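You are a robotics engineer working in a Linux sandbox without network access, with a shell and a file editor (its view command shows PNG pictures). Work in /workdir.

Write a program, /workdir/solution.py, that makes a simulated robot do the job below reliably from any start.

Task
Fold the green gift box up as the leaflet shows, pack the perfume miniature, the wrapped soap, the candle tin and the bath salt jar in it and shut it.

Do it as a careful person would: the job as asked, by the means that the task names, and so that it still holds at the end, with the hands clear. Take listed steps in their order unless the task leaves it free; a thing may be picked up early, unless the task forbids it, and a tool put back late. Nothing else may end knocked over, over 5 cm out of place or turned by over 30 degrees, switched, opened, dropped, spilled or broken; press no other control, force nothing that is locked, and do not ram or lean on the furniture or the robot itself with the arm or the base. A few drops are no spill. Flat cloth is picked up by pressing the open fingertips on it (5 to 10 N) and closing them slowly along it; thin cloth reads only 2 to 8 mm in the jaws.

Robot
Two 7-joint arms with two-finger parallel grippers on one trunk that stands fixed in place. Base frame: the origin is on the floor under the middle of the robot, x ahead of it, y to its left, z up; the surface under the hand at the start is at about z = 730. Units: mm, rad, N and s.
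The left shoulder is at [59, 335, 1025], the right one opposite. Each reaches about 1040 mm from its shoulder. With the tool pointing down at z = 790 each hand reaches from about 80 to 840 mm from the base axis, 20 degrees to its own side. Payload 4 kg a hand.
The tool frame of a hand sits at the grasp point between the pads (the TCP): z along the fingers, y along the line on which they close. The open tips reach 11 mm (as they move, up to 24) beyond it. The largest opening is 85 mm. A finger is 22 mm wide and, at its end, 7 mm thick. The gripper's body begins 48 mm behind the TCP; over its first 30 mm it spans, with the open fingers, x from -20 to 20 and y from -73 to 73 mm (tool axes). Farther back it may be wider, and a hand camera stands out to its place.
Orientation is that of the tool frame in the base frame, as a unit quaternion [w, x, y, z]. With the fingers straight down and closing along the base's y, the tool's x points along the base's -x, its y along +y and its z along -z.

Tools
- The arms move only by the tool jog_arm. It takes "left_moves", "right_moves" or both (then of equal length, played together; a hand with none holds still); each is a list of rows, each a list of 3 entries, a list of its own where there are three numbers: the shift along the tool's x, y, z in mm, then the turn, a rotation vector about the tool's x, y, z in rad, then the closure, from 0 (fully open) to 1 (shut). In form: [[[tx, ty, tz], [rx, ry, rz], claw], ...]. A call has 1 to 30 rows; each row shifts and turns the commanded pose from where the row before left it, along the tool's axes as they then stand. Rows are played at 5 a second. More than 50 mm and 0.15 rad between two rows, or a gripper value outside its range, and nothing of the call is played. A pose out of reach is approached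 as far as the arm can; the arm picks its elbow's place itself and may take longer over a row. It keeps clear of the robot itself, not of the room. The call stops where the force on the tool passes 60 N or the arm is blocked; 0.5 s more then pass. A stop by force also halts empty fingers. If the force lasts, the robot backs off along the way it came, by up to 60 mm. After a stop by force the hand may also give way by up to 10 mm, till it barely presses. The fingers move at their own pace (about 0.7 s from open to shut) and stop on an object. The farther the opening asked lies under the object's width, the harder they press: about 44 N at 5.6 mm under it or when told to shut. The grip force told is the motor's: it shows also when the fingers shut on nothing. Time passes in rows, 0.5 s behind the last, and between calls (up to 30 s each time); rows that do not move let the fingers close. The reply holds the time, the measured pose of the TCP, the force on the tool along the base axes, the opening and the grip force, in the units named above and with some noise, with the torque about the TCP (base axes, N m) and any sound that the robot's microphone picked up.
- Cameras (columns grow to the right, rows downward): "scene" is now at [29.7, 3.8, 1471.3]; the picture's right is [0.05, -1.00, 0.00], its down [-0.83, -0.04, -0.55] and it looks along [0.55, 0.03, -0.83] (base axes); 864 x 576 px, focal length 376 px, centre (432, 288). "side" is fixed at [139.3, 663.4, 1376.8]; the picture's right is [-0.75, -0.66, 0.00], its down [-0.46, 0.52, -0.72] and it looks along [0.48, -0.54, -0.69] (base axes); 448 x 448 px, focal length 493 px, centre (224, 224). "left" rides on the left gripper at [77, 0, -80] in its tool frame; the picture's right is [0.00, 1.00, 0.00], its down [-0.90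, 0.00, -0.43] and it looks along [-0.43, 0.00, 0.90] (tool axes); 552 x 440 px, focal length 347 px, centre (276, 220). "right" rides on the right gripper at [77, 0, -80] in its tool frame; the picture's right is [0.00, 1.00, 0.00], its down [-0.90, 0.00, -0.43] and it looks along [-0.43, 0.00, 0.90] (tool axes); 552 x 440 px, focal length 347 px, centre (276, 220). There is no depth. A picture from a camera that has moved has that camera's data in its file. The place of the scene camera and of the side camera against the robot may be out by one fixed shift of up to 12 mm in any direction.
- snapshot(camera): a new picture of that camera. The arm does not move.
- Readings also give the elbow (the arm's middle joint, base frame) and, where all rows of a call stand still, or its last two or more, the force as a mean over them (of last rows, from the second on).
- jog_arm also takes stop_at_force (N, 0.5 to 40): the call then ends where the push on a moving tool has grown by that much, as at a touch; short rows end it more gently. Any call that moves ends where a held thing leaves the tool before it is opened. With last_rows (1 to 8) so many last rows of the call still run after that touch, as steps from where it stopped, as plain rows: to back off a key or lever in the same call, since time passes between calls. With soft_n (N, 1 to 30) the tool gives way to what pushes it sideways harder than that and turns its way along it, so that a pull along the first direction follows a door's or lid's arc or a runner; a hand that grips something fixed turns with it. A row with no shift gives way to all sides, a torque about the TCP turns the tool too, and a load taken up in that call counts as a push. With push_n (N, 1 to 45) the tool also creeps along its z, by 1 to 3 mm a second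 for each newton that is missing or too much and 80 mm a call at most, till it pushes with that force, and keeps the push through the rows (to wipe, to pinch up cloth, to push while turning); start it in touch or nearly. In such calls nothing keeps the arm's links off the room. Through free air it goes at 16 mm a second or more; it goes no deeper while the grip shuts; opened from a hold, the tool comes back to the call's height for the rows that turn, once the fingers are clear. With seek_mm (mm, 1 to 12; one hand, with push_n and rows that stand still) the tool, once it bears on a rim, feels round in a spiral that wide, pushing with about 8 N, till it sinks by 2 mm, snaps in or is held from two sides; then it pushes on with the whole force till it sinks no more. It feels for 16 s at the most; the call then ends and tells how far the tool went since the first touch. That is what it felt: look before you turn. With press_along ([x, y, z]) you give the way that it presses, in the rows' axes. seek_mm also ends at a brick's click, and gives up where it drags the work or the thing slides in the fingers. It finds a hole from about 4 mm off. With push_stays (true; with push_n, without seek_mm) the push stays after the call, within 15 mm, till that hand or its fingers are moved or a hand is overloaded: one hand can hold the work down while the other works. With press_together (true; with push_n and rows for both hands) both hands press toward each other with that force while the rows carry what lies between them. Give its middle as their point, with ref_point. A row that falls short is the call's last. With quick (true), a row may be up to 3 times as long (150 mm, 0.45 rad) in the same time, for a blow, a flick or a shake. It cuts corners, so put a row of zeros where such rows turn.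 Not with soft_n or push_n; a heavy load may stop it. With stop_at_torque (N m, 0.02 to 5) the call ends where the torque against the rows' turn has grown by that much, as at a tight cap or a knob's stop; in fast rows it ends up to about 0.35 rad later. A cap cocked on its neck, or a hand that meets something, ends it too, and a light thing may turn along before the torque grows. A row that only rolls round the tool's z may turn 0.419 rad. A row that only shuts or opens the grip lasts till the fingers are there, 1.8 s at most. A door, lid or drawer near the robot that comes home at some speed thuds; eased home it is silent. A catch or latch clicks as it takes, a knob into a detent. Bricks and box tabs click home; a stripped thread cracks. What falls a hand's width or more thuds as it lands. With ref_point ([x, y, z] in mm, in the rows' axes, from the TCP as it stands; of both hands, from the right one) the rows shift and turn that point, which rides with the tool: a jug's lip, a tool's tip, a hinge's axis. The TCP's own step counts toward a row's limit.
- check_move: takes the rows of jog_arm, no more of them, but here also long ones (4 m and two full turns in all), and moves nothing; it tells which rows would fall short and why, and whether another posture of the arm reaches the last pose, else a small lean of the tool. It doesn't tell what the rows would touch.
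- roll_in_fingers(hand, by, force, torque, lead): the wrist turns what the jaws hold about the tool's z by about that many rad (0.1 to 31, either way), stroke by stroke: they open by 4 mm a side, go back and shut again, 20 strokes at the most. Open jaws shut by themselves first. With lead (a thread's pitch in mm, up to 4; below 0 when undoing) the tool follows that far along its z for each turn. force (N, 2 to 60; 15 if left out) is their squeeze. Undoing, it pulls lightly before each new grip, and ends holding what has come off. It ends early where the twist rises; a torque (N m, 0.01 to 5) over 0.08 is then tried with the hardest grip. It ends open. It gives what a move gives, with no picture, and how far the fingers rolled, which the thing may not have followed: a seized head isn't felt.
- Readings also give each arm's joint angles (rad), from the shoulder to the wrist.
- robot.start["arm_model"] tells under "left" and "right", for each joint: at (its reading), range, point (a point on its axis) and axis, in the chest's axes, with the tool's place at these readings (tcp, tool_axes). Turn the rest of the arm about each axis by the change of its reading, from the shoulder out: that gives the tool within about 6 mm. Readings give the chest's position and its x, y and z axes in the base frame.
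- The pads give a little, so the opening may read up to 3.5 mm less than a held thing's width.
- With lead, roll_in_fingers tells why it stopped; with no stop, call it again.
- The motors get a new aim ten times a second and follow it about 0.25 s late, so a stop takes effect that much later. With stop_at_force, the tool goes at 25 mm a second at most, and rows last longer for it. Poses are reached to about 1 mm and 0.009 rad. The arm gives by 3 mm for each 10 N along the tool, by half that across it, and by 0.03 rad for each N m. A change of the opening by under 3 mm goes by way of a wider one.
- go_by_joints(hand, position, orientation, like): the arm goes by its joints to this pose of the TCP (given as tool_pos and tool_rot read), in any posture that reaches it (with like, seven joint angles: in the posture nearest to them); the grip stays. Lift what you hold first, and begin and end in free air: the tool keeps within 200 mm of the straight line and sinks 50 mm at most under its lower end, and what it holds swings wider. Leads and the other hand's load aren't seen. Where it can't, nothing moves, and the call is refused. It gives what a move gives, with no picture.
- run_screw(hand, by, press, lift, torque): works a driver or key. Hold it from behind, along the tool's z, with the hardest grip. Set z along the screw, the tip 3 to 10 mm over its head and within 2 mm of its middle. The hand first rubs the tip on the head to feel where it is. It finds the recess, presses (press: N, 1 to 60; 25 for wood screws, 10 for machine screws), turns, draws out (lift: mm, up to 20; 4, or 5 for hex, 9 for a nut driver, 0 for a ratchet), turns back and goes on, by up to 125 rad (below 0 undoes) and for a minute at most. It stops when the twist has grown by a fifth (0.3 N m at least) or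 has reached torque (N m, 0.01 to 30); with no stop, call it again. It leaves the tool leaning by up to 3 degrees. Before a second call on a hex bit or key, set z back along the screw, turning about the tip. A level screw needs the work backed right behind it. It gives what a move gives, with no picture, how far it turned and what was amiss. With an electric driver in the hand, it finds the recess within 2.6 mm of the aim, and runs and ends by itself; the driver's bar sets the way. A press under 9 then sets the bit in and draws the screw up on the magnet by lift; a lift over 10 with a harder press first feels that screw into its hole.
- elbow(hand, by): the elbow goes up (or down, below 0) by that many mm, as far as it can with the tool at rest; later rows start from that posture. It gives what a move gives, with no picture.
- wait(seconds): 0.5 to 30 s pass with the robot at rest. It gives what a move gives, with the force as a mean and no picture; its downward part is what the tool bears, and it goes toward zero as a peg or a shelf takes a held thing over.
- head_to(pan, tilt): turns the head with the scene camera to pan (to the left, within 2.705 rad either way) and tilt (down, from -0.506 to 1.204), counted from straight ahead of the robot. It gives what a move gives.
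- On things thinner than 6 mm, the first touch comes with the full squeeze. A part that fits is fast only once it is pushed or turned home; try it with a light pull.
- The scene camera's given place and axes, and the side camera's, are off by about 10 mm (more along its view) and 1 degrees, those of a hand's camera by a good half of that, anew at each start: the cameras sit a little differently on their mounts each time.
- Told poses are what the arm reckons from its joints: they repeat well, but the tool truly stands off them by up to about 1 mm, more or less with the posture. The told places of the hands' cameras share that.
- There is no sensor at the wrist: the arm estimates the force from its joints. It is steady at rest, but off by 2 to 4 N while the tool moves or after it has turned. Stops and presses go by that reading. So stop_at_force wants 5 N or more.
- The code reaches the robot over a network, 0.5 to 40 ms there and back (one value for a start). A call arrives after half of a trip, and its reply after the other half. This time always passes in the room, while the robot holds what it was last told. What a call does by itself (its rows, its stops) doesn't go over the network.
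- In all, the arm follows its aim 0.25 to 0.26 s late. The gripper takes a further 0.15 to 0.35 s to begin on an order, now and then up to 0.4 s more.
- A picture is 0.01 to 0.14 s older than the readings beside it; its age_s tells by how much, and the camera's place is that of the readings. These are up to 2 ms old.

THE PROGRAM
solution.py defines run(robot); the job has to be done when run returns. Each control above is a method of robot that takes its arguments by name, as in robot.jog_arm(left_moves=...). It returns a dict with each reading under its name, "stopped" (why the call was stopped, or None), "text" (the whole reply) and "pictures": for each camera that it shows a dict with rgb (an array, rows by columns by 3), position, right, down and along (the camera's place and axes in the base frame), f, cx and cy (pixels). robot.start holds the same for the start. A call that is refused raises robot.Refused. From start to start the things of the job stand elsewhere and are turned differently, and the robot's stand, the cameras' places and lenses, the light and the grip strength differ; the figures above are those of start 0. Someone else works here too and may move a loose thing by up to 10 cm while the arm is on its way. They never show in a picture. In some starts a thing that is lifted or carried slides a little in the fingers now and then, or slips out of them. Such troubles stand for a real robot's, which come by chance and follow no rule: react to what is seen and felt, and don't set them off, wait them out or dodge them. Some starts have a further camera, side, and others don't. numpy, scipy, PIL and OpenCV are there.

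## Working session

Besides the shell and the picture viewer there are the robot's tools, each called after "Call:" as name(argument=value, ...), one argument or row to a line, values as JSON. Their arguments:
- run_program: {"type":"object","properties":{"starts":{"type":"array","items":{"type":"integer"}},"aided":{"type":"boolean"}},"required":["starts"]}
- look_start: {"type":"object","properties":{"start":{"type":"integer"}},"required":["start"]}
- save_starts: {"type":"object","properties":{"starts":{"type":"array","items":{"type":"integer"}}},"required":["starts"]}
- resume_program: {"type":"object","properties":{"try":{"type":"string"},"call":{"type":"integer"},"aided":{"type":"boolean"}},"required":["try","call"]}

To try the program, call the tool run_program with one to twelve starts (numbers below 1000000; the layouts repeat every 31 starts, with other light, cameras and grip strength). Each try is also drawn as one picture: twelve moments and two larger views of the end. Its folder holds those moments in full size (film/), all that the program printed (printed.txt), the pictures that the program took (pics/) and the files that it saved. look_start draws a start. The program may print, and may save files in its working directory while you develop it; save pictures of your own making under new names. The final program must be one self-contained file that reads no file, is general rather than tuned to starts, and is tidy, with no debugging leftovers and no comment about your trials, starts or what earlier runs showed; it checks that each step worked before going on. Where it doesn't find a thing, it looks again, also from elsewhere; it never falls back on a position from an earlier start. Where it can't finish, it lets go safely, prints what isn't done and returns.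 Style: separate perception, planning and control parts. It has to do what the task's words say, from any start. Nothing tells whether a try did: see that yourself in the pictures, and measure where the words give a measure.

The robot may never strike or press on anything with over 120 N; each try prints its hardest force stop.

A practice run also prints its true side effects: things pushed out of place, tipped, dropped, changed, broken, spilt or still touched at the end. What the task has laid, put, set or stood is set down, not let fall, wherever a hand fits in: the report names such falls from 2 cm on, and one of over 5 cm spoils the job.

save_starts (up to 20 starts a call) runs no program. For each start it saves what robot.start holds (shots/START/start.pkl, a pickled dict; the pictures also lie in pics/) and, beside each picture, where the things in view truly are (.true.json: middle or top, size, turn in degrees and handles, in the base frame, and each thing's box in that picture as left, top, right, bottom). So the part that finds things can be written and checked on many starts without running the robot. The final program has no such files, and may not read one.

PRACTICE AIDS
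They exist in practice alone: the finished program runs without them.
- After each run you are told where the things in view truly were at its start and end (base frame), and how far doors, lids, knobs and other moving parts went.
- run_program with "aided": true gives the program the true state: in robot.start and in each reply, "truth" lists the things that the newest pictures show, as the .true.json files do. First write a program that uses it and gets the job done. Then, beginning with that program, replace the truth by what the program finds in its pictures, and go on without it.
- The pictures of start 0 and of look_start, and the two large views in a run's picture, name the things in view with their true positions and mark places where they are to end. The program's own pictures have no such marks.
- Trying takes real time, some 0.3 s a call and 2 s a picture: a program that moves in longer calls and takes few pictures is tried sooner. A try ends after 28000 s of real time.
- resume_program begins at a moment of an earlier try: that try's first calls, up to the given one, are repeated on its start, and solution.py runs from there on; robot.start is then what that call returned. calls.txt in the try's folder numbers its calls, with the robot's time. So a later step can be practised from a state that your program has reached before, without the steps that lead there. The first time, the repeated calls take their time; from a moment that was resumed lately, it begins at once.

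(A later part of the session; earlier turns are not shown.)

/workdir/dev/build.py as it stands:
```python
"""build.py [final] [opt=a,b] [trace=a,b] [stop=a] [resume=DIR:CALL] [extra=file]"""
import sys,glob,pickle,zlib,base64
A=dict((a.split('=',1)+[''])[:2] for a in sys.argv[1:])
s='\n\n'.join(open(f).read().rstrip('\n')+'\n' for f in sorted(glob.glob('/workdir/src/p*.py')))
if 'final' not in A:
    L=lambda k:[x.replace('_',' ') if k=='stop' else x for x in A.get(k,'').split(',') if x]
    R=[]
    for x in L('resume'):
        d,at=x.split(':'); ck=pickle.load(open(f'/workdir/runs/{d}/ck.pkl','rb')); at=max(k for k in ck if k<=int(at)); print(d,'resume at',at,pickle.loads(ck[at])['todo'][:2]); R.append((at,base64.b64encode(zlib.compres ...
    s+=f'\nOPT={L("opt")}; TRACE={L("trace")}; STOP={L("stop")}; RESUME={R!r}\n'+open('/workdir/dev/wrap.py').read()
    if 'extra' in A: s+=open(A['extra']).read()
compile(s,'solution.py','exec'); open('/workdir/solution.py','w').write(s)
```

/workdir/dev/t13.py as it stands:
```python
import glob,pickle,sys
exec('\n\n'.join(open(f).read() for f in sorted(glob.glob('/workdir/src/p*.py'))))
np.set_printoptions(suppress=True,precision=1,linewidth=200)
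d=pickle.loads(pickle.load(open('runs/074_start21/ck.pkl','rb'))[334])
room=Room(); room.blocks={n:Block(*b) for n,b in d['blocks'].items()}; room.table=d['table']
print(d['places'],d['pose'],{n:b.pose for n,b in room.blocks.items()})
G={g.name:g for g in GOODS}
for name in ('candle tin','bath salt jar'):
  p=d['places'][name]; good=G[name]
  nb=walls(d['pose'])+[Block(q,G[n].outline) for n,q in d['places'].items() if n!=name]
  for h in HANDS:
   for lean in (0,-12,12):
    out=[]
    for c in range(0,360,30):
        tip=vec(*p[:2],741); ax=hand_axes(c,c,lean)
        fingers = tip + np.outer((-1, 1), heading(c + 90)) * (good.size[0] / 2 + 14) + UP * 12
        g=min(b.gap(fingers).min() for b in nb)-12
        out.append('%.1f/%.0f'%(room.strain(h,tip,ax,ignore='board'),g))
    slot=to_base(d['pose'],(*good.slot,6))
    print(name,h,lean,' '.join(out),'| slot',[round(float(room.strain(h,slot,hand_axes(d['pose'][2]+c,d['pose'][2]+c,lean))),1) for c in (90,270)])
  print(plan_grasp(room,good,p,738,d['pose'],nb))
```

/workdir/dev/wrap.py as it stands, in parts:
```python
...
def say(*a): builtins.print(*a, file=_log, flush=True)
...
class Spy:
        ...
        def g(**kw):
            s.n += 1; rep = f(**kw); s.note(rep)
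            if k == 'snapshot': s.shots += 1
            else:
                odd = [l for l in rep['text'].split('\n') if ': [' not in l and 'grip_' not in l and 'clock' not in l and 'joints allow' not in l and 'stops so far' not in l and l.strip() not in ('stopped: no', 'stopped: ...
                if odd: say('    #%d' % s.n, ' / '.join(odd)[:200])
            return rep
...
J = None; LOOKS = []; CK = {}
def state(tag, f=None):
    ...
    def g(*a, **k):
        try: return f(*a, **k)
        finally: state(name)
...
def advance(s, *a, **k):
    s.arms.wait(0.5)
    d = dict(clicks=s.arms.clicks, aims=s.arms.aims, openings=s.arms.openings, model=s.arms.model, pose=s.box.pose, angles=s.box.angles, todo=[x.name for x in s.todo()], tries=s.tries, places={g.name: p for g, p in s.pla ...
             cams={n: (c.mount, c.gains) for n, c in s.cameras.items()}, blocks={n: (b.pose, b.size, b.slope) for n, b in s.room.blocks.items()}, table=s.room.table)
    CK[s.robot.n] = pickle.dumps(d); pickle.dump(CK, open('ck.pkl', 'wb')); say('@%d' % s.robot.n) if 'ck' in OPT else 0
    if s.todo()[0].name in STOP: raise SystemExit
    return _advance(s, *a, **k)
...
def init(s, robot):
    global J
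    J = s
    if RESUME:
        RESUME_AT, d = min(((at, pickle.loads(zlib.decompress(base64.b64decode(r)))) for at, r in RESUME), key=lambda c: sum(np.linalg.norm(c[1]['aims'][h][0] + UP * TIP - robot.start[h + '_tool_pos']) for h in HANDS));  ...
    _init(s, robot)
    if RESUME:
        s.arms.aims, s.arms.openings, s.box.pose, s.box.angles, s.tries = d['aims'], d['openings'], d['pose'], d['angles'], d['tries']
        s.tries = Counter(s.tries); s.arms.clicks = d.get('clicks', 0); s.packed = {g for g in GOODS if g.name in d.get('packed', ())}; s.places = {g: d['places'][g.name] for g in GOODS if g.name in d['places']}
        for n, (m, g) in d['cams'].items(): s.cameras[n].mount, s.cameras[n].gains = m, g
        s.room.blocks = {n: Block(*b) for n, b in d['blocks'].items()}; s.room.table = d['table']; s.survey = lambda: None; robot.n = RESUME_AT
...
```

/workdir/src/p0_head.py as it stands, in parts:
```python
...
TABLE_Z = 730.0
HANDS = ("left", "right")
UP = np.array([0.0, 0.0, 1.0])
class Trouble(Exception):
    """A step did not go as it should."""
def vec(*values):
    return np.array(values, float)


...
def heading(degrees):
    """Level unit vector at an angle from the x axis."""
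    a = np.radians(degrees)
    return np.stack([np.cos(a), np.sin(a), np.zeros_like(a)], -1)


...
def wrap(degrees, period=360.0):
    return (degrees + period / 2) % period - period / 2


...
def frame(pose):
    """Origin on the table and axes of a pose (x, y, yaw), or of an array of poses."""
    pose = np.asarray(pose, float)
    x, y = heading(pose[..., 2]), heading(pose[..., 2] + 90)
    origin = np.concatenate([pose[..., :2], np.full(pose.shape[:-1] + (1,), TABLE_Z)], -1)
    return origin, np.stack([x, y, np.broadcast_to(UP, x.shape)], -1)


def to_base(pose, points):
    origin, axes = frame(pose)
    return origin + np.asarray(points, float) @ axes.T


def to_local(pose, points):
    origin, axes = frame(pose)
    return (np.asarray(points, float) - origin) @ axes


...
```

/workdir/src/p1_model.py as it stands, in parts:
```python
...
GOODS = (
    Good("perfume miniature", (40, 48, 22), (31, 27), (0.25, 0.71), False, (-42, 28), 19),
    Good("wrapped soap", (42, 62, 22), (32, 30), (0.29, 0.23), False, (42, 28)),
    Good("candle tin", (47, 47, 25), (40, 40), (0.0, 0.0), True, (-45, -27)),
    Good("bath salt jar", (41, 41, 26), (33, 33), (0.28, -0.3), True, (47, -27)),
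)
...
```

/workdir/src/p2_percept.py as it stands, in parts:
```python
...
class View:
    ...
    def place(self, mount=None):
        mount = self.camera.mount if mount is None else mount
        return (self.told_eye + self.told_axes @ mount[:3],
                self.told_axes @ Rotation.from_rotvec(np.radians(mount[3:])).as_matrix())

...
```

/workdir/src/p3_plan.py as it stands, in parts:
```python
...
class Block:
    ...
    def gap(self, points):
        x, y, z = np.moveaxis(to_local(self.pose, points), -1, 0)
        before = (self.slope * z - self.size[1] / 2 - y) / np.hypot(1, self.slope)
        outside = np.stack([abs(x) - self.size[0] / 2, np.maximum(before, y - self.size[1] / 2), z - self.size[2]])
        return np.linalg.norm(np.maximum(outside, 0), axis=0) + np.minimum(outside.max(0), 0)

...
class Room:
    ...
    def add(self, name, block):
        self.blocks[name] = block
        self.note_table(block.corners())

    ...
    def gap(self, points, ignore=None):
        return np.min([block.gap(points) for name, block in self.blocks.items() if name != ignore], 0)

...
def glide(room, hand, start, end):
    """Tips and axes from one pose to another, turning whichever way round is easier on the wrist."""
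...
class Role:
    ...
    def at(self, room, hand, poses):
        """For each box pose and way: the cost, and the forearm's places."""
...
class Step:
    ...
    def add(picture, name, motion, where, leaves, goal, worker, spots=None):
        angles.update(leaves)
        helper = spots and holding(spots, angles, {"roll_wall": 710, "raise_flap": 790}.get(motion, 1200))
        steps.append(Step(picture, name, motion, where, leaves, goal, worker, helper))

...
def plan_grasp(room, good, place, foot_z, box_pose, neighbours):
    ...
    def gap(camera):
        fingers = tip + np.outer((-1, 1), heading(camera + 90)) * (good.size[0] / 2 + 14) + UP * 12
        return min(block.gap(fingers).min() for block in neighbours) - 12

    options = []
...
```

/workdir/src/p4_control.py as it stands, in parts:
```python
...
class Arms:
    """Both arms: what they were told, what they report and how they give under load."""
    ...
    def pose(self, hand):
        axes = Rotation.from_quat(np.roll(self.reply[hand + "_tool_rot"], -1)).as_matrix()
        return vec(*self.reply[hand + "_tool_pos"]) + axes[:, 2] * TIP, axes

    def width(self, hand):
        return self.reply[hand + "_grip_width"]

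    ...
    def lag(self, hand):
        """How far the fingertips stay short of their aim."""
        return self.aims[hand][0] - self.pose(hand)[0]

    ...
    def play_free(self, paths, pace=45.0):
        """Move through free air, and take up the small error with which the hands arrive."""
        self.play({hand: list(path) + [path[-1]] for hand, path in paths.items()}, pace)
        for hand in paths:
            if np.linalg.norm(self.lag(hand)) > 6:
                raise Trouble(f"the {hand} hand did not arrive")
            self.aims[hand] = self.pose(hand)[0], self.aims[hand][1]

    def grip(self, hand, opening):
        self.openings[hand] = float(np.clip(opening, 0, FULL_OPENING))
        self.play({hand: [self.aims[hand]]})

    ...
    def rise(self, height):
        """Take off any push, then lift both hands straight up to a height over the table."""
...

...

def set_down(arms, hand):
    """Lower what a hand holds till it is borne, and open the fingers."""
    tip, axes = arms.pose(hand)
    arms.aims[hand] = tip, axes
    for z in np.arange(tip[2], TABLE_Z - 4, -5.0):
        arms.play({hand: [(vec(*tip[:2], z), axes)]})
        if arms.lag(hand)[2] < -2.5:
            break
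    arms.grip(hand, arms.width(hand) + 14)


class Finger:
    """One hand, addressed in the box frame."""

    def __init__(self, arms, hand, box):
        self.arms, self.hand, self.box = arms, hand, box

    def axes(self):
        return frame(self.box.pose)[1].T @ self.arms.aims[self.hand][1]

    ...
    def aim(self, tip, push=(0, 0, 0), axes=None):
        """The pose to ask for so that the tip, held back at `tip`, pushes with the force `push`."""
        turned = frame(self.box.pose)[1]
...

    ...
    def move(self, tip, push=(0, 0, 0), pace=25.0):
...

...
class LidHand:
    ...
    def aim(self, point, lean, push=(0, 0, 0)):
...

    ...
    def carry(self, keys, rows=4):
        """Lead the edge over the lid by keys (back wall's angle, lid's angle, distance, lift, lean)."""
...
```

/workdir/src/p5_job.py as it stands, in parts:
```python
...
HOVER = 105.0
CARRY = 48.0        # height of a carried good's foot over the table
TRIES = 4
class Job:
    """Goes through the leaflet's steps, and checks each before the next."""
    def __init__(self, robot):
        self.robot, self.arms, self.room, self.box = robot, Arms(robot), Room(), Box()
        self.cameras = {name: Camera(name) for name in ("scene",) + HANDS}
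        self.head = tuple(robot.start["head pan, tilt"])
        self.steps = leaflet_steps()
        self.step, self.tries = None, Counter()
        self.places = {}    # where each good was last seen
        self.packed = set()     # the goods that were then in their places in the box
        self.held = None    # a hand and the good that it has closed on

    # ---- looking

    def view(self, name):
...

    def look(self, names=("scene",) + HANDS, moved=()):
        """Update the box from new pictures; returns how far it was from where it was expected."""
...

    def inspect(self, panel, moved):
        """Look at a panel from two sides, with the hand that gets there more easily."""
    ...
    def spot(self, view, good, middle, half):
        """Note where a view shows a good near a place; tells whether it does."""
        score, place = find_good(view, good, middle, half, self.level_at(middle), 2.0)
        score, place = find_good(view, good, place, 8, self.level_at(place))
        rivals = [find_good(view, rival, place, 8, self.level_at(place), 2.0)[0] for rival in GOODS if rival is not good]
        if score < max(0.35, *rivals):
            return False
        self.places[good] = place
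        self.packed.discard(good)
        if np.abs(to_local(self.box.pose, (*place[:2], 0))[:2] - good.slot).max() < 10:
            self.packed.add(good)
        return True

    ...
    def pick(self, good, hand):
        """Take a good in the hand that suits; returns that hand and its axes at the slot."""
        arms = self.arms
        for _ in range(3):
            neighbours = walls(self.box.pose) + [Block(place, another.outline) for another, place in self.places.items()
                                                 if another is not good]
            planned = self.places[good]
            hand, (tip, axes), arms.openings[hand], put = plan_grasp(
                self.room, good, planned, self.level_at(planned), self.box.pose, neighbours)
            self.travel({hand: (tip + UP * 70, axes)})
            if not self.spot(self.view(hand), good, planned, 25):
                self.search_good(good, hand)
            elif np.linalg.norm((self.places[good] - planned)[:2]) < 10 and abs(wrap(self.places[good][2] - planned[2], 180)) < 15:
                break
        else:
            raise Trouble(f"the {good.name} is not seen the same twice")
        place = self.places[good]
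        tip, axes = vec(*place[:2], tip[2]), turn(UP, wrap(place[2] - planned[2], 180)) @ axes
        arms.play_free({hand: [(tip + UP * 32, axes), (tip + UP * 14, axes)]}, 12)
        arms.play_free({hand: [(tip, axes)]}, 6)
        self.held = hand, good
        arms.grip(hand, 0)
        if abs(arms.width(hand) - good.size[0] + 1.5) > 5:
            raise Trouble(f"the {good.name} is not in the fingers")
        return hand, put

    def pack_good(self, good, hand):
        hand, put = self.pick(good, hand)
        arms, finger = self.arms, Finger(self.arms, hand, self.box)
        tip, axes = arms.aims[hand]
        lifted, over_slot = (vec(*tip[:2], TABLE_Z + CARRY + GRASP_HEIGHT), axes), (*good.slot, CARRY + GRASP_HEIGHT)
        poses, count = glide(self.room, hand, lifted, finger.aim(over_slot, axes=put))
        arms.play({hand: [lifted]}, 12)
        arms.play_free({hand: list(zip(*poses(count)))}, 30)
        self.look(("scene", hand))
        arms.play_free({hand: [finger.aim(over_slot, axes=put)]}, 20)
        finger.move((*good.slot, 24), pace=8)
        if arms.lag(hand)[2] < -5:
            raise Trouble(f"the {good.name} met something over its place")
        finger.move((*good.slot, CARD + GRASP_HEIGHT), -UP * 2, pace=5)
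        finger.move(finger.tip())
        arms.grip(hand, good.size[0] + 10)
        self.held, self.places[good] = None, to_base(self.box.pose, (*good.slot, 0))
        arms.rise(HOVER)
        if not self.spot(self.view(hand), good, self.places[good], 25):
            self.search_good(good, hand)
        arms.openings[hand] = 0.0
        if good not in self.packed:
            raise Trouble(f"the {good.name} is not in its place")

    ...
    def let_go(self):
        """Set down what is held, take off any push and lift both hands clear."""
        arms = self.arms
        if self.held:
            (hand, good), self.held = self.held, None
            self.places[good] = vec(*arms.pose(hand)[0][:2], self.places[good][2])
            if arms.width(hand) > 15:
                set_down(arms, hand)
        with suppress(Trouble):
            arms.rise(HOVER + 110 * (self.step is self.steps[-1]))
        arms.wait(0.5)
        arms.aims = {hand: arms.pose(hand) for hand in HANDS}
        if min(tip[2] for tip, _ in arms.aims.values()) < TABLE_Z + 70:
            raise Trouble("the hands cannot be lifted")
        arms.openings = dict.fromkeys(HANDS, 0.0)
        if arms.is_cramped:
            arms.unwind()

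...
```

```bash
cd /workdir && python3 - <<'E'
p='src/p4_control.py'; s=open(p).read()
a=s.index('def set_down('); b=s.index('class Finger:')
s=s[:a]+'''def set_down(arms, hand):
    """Lower what a hand holds till it is borne, however far it has slid in the fingers, and let it go."""
    tip, axes = arms.aims[hand]
    for z in np.arange(arms.pose(hand)[0][2] - 4, TABLE_Z - 4, -4.0):
        arms.play({hand: [(vec(*tip[:2], z), axes)]})
        if arms.lag(hand)[2] < -2:
            break
    arms.play({hand: [(arms.pose(hand)[0], axes)]})
    arms.grip(hand, arms.width(hand) + 11)


'''+s[b:]
open(p,'w').write(s)

p='src/p3_plan.py'; s=open(p).read()
s=s.replace('''        fingers = tip + np.outer((-1, 1), heading(camera + 90)) * (good.size[0] / 2 + 14) + UP * 12
        return min(block.gap(fingers).min() for block in neighbours) - 12
''','''        """Room round the open fingers; a wall between a finger and the good leaves none."""
        spans = good.size[0] / 2 + vec(14, 10, 6, 2)
        fingers = tip + np.multiply.outer(np.outer((-1, 1), spans), heading(camera + 90)) + UP * 12
        gaps = np.min([block.gap(fingers) for block in neighbours], (0, 1))
        return (gaps[0] if gaps.min() > 1 else gaps.min()) - 12
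''')
open(p,'w').write(s)

p='src/p5_job.py'; s=open(p).read()
s=s.replace("CARRY = 48.0        # height of a carried good's foot over the table","CARRY = 63.0        # height of carrying fingertips: a good that slides down in them still clears the walls")
s=s.replace('''        self.places = {}    # where each good was last seen
        self.packed = set()     # the goods that were then in their places in the box
        self.held = None    # a hand and the good that it has closed on
''','''        self.places = {}        # where each good was last seen
        self.laid = set()       # the goods that a hand has set down in the box
        self.packed = set()     # those of them that were last seen in their places
        self.held = None        # a hand, the good that it has closed on, and its pose then
''')
s=s.replace('''        if np.abs(to_local(self.box.pose, (*place[:2], 0))[:2] - good.slot).max() < 10:''','''        if good in self.laid and np.abs(to_local(self.box.pose, (*place[:2], 0))[:2] - good.slot).max() < 10:''')
s=s.replace('''        self.held = hand, good
        arms.grip(hand, 0)
''','''        self.held = hand, good, (tip, axes)
        self.laid.discard(good)
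        arms.grip(hand, 0)
''')
a=s.index('    def pack_good('); b=s.index('        if not self.spot(self.view(hand), good, self.places[good], 25):')
s=s[:a]+'''    def carry(self, hand, tip, axes):
        """Lift what a hand holds, and take it over a place."""
        lifted, there = ((vec(*at[:2], TABLE_Z + CARRY), turned) for at, turned in (self.arms.aims[hand], (tip, axes)))
        poses, count = glide(self.room, hand, lifted, there)
        self.arms.play({hand: [lifted]}, 12)
        self.arms.play_free({hand: list(zip(*poses(count)))}, 30)

    def pack_good(self, good, hand):
        hand, put = self.pick(good, hand)
        arms, finger = self.arms, Finger(self.arms, hand, self.box)
        self.carry(hand, *finger.aim((*good.slot, 0), axes=put))
        self.look(("scene", hand))
        arms.play_free({hand: [finger.aim((*good.slot, CARRY), axes=put)]}, 20)
        finger.move((*good.slot, 22), pace=8)
        if arms.lag(hand)[2] < -5:
            raise Trouble(f"the {good.name} met something over its place")
        set_down(arms, hand)
        self.held, self.places[good] = None, to_base(self.box.pose, (*good.slot, 0))
        self.laid.add(good)
        arms.rise(HOVER)
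'''+s[b:]
s=s.replace('''        """Set down what is held, take off any push and lift both hands clear."""
        arms = self.arms
        if self.held:
            (hand, good), self.held = self.held, None
            self.places[good] = vec(*arms.pose(hand)[0][:2], self.places[good][2])
            if arms.width(hand) > 15:
                set_down(arms, hand)
''','''        """Put back what is held, take off any push and lift both hands clear."""
        arms = self.arms
        if self.held:
            (hand, good, picked), self.held = self.held, None
            if arms.width(hand) > 15:
                with suppress(Trouble):
                    if arms.pose(hand)[0][2] > picked[0][2] + 8:
                        self.carry(hand, *picked)
                with suppress(Trouble):
                    set_down(arms, hand)
            self.places[good] = vec(*arms.pose(hand)[0][:2], self.places[good][2])
''')
open(p,'w').write(s)
p='dev/wrap.py'; s=open(p).read()
s=s.replace("packed=[g.name for g in s.packed],","packed=[g.name for g in s.packed], laid=[g.name for g in s.laid],")
s=s.replace("s.places = {g: d['places']","s.laid = {g for g in GOODS if g.name in d.get('laid', d.get('packed', ()))}; s.places = {g: d['places']")
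open(p,'w').write(s)
E
python3 dev/t13.py | grep -A0 "^("; cat > dev/x7.py <<'E'
TRIES=1
import inspect
_pl=Arms.play
def play(s,paths,pace=45.0):
    names=[f.function for f in inspect.stack()[1:6]]
    name=next(n for n in names if n not in('follow','move','move_free','play_free','g','grip','trace','carry'))
    try: _pl(s,paths,pace)
    finally:
        if name not in('travel','rise'):
            state('#%d '%s.robot.n+name[:12]); say('        read',*[np.array(s.reply[h+'_force'])@frame(J.box.pose)[1] for h in HANDS], 'lag', *[s.lag(h)@frame(J.box.pose)[1] for h in HANDS])
Arms.play=play
_adv=Job.advance
def adv(s):
    _adv(s); raise SystemExit
Job.advance=adv
E
python3 dev/build.py opt=ck resume=075_start56:174 extra=dev/x7.py
```

```text
('right', (array([ 339., -352.,  741.]), array([[ 1. , -0. , -0.2],
--
('right', (array([ 410., -398.,  741.]), array([[ 1., -0.,  0.],
075_start56 resume at 174 ['front wall', 'left wing']
```

Call:
resume_program(
  try="075_start56",
  call=174,
  aided=true,
)

```text
start 56: the program ran to its end; ended at 311 s after 44 calls; force stops 0; side effects: none; picture: runs/077_start56/film.png
truly, at the start (base frame, mm): green gift box middle [523.0, 9.0, 731.0], turned -81.0 degrees; perfume miniature middle [374.0, -317.0, 749.0], turned 110.0 degrees; green gift box inside top [525.0, 9.0, 733.0], turned -81.0 degrees; wrapped soap middle [346.0, -238.0, 749.0], turned 114.0 degrees; candle tin middle [468.0, -283.0, 750.0], turned 110.0 degrees; bath salt jar middle [440.0, -204.0, 751.0], turned 110.0 degrees; green gift box left side middle [505.0, 123.0, 731.0], turned to 0.0 degrees (shut 90.0, open 0.0); green gift box left back ear middle [599.0, 138.0, 731.0], turned to 0.0 degrees (shut 90.0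, open 0.0); green gift box back wall middle [618.0, 24.0, 731.0], turned to -0.0 degrees (shut 90.0, open 0.0); green gift box left front ear middle [409.0, 108.0, 731.0], turned to 0.0 degrees (shut 90.0, open 0.0); green gift box front wall middle [428.0, -6.0, 731.0], turned to -0.0 degrees (shut 90.0, open 0.0); green gift box wall top middle [406.0, -9.0, 731.0], turned to -0.0 degrees (shut 90.0, open 0.0); green gift box left lid wing middle [693.0, 144.0, 731.0], turned to 0.0 degrees (shut 90.0, open 0.0); green gift box lid middle [707.0, 38.0, 731.0], turned to 0.0 degrees (shut 90.0, open 0.0); green gift box inner wall middle [385.0, -13.0, 731.0], turned to 0.0 degrees (shut 90.0, open 0.0); green gift box right side middle [541.0, -105.0, 731.0], turned to 0.0 degrees (shut 90.0, open 0.0)
truly, at the end (base frame, mm): green gift box middle [600.0, -73.0, 731.0], turned 10.0 degrees; perfume miniature middle [374.0, -317.0, 749.0], turned 110.0 degrees; green gift box inside top [600.0, -71.0, 733.0], turned 10.0 degrees; wrapped soap middle [346.0, -238.0, 749.0], turned 114.0 degrees; candle tin middle [468.0, -283.0, 750.0], turned 110.0 degrees; bath salt jar middle [440.0, -204.0, 751.0], turned 110.0 degrees; green gift box wall top middle [613.0, -145.0, 770.0], turned to 87.8 degrees (shut 90.0, open 0.0); green gift box inner wall middle [612.0, -141.0, 751.0], turned to 91.1 degrees (shut 90.0, open 0.0); green gift box front wall middle [614.0, -148.0, 751.0], turned to 89.2 degrees (shut 90.0, open 0.0); green gift box back wall middle [583.0, 21.0, 732.0], turned to 0.2 degrees (shut 90.0, open 0.0); green gift box left back ear middle [514.0, -16.0, 750.0], turned to 94.4 degrees (shut 90.0, open 0.0); green gift box left front ear middle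 [541.0, -158.0, 750.0], turned to 89.5 degrees (shut 90.0, open 0.0); green gift box right back ear middle [660.0, 11.0, 750.0], turned to 95.4 degrees (shut 90.0, open 0.0); green gift box right front ear middle [685.0, -132.0, 750.0], turned to 89.5 degrees (shut 90.0, open 0.0); green gift box left side middle [505.0, -90.0, 751.0], turned to 90.7 degrees (shut 90.0, open 0.0); green gift box right side middle [694.0, -56.0, 751.0], turned to 90.9 degrees (shut 90.0, open 0.0)
truly, parts that move: green gift box left side turns from 90 (shut) to 0 (open) degrees: 0 at the start, 0 to 160.1 on the way, 90.7 at the end; green gift box left back ear turns from 90 (shut) to 0 (open) degrees: 0 at the start, -77.1 to 163.6 on the way, 94.4 at the end; green gift box back wall turns from 90 (shut) to 0 (open) degrees: -0 at the start, -0.1 to 1.1 on the way, 0.2 at the end; green gift box left front ear turns from 90 (shut) to 0 (open) degrees: 0 at the start, -77.1 to 153.7 on the way, 89.5 at the end; green gift box front wall turns from 90 (shut) to 0 (open) degrees: -0 at the start, -0 to 90.8 on the way, 89.2 at the end; green gift box wall top turns from 90 (shut) to 0 (open) degrees: -0 at the start, -0 to 98.5 on the way, 87.8 at the end; green gift box left lid wing turns from 90 (shut) to 0 (open) degrees: 0 at the start, 0 to 0.1 on the way, 0.1 at the end; green gift box lid turns from 90 (shut) to 0 (open) degrees: 0 at the start, -0.2 to 0.1 on the way, -0.1 at the end
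```

```bash
cd /workdir && cut -c1-170 runs/077_start56/log.txt
```

```text
@175
#175 t253 FRONT WALL cost 0.7 box [597, -70, 9]: r [0, -180] cam-90 lean0@-90; l [0, 52] cam45 lean27@90
  #180 take_stance t259 FW0 WT0 IW-0 |l -0.5,51.8,17.8 F0,0,0 |r 0.3,-180.3,18.0 F-1,0,0
        read [-2.8 -1.9 -0.1] [-4.5  2.5  2.9] lag [0.5 0.2 0.2] [-0.3  0.3 -0. ]
  #181 hold_down t260 FW0 WT-0 IW-0 |l -0.7,51.6,7.5 F1,0,-0 |r 0.2,-180.3,18.0 F0,-0,-0
        read [-3.2 -2.7  1.7] [-4.3  2.5  3.1] lag [ 0.7  0.4 -0. ] [ 0.1 -0.   0. ]
  #182 hold_down t262 FW0 WT-0 IW-0 |l 0.3,51.9,5.6 F-2,-1,-25 |r -0.1,-180.2,18.2 F1,-0,-1
        read [-1.6 -0.7 26.1] [-4.3  2.2  3.5] lag [ -8.1   3.8 -19.5] [ 0.4 -0.1 -0.2]
  #186 find_edge t263 FW0 WT-0 IW-0 |l 0.3,51.9,5.6 F-2,-1,-25 |r -0.6,-176.7,6.8 F1,-1,-0
        read [-1.7 -1.1 26. ] [-4.8  2.1  3.8] lag [ -8.1   3.8 -19.5] [ 0.6 -0.9  0.2]
  #187 find_edge t264 FW0 WT-0 IW-0 |l 0.2,51.9,5.6 F-1,-1,-25 |r 0.3,-177.5,-0.2 F3,-0,-8
        read [-1.5 -1.  25.6] [-7.2  1.8 12. ] lag [ -8.    3.8 -19.5] [-0.3 -0.1 -4.8]
  #188 find_edge t265 FW-0 WT-0 IW-0 |l 0.2,51.9,5.6 F-1,-1,-25 |r 0.7,-169.0,-0.2 F-1,4,-5
        read [-1.7 -0.8 25.9] [-3.8 -3.5  8.4] lag [ -8.    3.8 -19.5] [-2.2  4.4 -3.5]
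  #189 find_edge t266 FW0 WT0 IW-0 |l 0.2,52.0,5.6 F-1,-1,-25 |r 0.6,-168.8,-0.1 F-1,10,-3
        read [-1.5 -0.6 25.9] [-4.6 -9.6  5.9] lag [ -8.    3.7 -19.5] [-1.5 10.1 -2.2]
  #190 loosen_edge t270 FW1 WT1 IW1 |l 0.2,52.7,5.6 F-1,-2,-26 |r 0.7,-171.8,2.8 F-1,-0,0
        read [-1.6 -0.3 26.6] [-4.9  3.6  3.4] lag [ -8.    2.9 -19.5] [-0.7 -0.  -0. ]
  #191 loosen_edge t272 FW1 WT1 IW1 |l 0.2,52.8,5.6 F-1,-3,-26 |r 0.1,-168.2,0.0 F-0,9,-2
        read [-1.5 -0.1 26.5] [-4.1 -7.3  7.1] lag [ -8.    2.9 -19.5] [-0.7  9.2 -1.6]
  #192 lift_edge t276 FW54 WT10 IW9 |l 0.1,53.0,5.6 F-1,-3,-26 |r -0.8,-124.4,68.1 F-1,1,-1
        read [-1.3  0.1 27. ] [-3.3 -0.5  3.2] lag [ -7.9   2.7 -19.5] [-1.   1.3 -0.7]
  #194 roll_wall t284 FW90 WT98 IW50 |l 0.1,53.0,5.6 F-1,-3,-26 |r -0.8,-38.0,2.9 F1,-6,-4
        read [-1.5 -1.1 26.4] [-4.2  6.   6.9] lag [ -7.9   2.7 -19.5] [-0.1 -6.4 -2.8]
  #195 roll_wall t285 FW90 WT98 IW50 |l 0.0,53.2,5.5 F0,8,-31 |r -0.8,-38.1,2.9 F1,-6,-4
        read [ -2.6 -10.1  31.1] [-3.9  6.   6.5] lag [ -5.9  12.6 -25.3] [-0.1 -6.3 -2.8]
  #196 push_tabs t286 FW88 WT98 IW53 |l 0.0,53.1,5.6 F0,9,-31 |r -0.8,-39.7,3.0 F1,-9,3
        read [ -2.7 -10.3  31.9] [-3.8  9.9  0. ] lag [ -5.9  12.7 -25.3] [ 2.1 -9.1  1.5]
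  #197 push_tabs t287 FW88 WT97 IW59 |l 0.0,53.1,5.6 F0,9,-31 |r -0.5,-42.7,3.2 F1,-14,4
        read [ -2.5 -10.5  31.8] [-4.5 14.8 -0.3] lag [ -5.9  12.7 -25.3] [  2.6 -13.5   2. ]
  #198 push_tabs t288 FW88 WT96 IW60 |l 0.0,53.0,5.6 F0,9,-31 |r -0.5,-43.3,4.3 F1,-20,3
        read [ -3.3 -10.6  31.9] [-2.5 21.7 -2.2] lag [ -5.9  12.8 -25.3] [  3.1 -19.9   1.4]
  #199 push_tabs t289 FW88 WT95 IW62 tilt1 |l 0.0,52.5,5.5 F-0,10,-31 |r -0.1,-44.6,4.6 F1,-22,4
        read [ -2.9 -12.   31.4] [-2.3 24.1 -2.5] lag [ -5.9  13.3 -25.3] [  3.  -22.    1.4]
  #200 push_tabs t290 FW88 WT78 IW88 |l 0.2,50.9,5.5 F-1,12,-30 |r 1.4,-51.9,5.4 F0,-18,3
        read [ -2.6 -13.5  29.7] [-3.2 20.5  2.2] lag [ -6.1  14.9 -25.3] [  1.8 -18.    0.9]
  #201 push_tabs t291 FW89 WT70 IW105 |l 0.2,50.7,5.5 F-1,12,-30 |r 1.2,-57.4,6.4 F1,-20,1
        read [ -2.9 -14.8  29.3] [-5.  21.8  4.9] lag [ -6.1  15.  -25.3] [  2.  -19.9  -0. ]
  #202 push_tabs t293 FW90 WT70 IW108 |l 0.2,50.7,5.4 F-1,12,-30 |r 1.4,-59.2,5.0 F-1,-21,-13
        read [ -2.6 -14.3  29.7] [-2.4 23.1 14.8] lag [ -6.1  15.  -25.2] [ -3.5 -21.6 -10.8]
  #203 push_tabs t295 FW90 WT72 IW107 |l -0.1,49.4,5.7 F-1,14,-29 |r 1.2,-61.1,5.4 F-0,-24,9
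        read [ -1.4 -15.6  28.8] [-3.3 27.1 -6. ] lag [ -5.8  16.3 -25.4] [  3.3 -23.2   4.7]
  #204 push_tabs t295 FW90 WT72 IW107 |l 0.1,48.7,5.7 F-2,15,-29 |r 1.3,-61.7,5.4 F-1,-25,9
        read [ -1.3 -16.2  28.8] [-2.7 28.3 -6. ] lag [ -6.   17.1 -25.4] [  3.1 -24.5   4.7]
  #205 push_tabs t297 FW90 WT78 IW103 |l 0.1,48.3,5.6 F-2,16,-29 |r 1.8,-62.6,3.9 F-2,-22,-11
        read [ -1.8 -17.5  28.5] [-0.1 25.6 12.1] lag [ -5.9  17.5 -25.4] [ -4.  -22.5  -9.6]
  #206 push_tabs t299 FW89 WT78 IW101 tilt1 |l -0.2,48.2,5.8 F-2,16,-29 |r 1.0,-62.4,5.5 F-0,-26,9
        read [ -2.6 -17.9  28.3] [-4.2 28.3 -6.2] lag [ -5.7  17.6 -25.6] [  3.4 -25.3   4.6]
  #207 push_tabs t300 FW89 WT78 IW101 tilt1 |l -0.3,48.1,5.9 F-2,16,-29 |r 1.1,-62.8,5.7 F-0,-26,8
        read [ -2.2 -18.   28.3] [-4.5 27.9 -6.2] lag [ -5.6  17.7 -25.7] [  3.4 -24.8   4.4]
  #208 push_tabs t301 FW89 WT80 IW101 |l -0.3,48.4,5.7 F-1,16,-29 |r 1.4,-63.8,3.8 F-2,-22,-11
        read [ -2.1 -17.8  27.8] [-2.7 26.  12.8] lag [ -5.6  17.4 -25.5] [ -3.6 -22.3  -9.5]
    #209 heard: click, click
  #209 push_tabs t303 FW89 WT80 IW100 tilt1 |l -0.5,48.0,5.9 F-1,16,-29 |r 1.5,-64.4,5.2 F-1,-25,9
        read [ -2.6 -17.7  28.5] [-4.1 29.5 -6.5] lag [ -5.4  17.8 -25.7] [  2.9 -24.5   4.9]
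  #210 push_tabs t305 FW89 WT80 IW99 |l -0.7,50.5,5.4 F-0,12,-30 |r 1.9,-58.1,5.8 F-0,-0,-1
        read [ -2.9 -15.3  29.8] [-4.   2.9  3.1] lag [ -5.2  15.3 -25.2] [-0.4 -0.2 -0.6]
  #211 push_tabs t306 FW89 WT80 IW99 |l -0.6,51.2,5.3 F-0,11,-30 |r -0.0,-78.4,51.1 F1,0,-2
        read [ -3.2 -14.7  30. ] [-5.9  3.3  3.2] lag [ -5.3  14.5 -25.1] [ 0.   0.  -1.1]
  #212 hold_down t307 FW89 WT80 IW99 |l -0.5,51.6,5.3 F-0,11,-30 |r 0.2,-77.9,42.0 F1,-0,-3
        read [ -3.7 -14.   30.5] [-5.5  3.3  5.2] lag [ -5.4  14.1 -25.1] [-0.2 -0.5 -2. ]
  #213 hold_down t308 FW89 WT88 IW91 |l -0.5,51.8,5.4 F0,10,-30 |r 0.5,-77.7,40.7 F-1,-1,-21
        read [ -3.4 -14.3  30. ] [-4.8  4.1 23.7] lag [ -5.4  13.9 -25.2] [ -6.5  -1.6 -15.5]
  look2 slr  err [-2.3 -0.7  0.4] FW90/89 WT90/88 IW90/91 0.3s
END #218 t311 real 109 cpu 6 Ls91 Rs91 Lfe90 Rfe90 Lbe94 Rbe95 FW89 WT88 IW91 todo ['left wing', 'right wing', 'flap']
```

```bash
cd /workdir && python3 dev/build.py opt=ck
```

```text
(no output)
```

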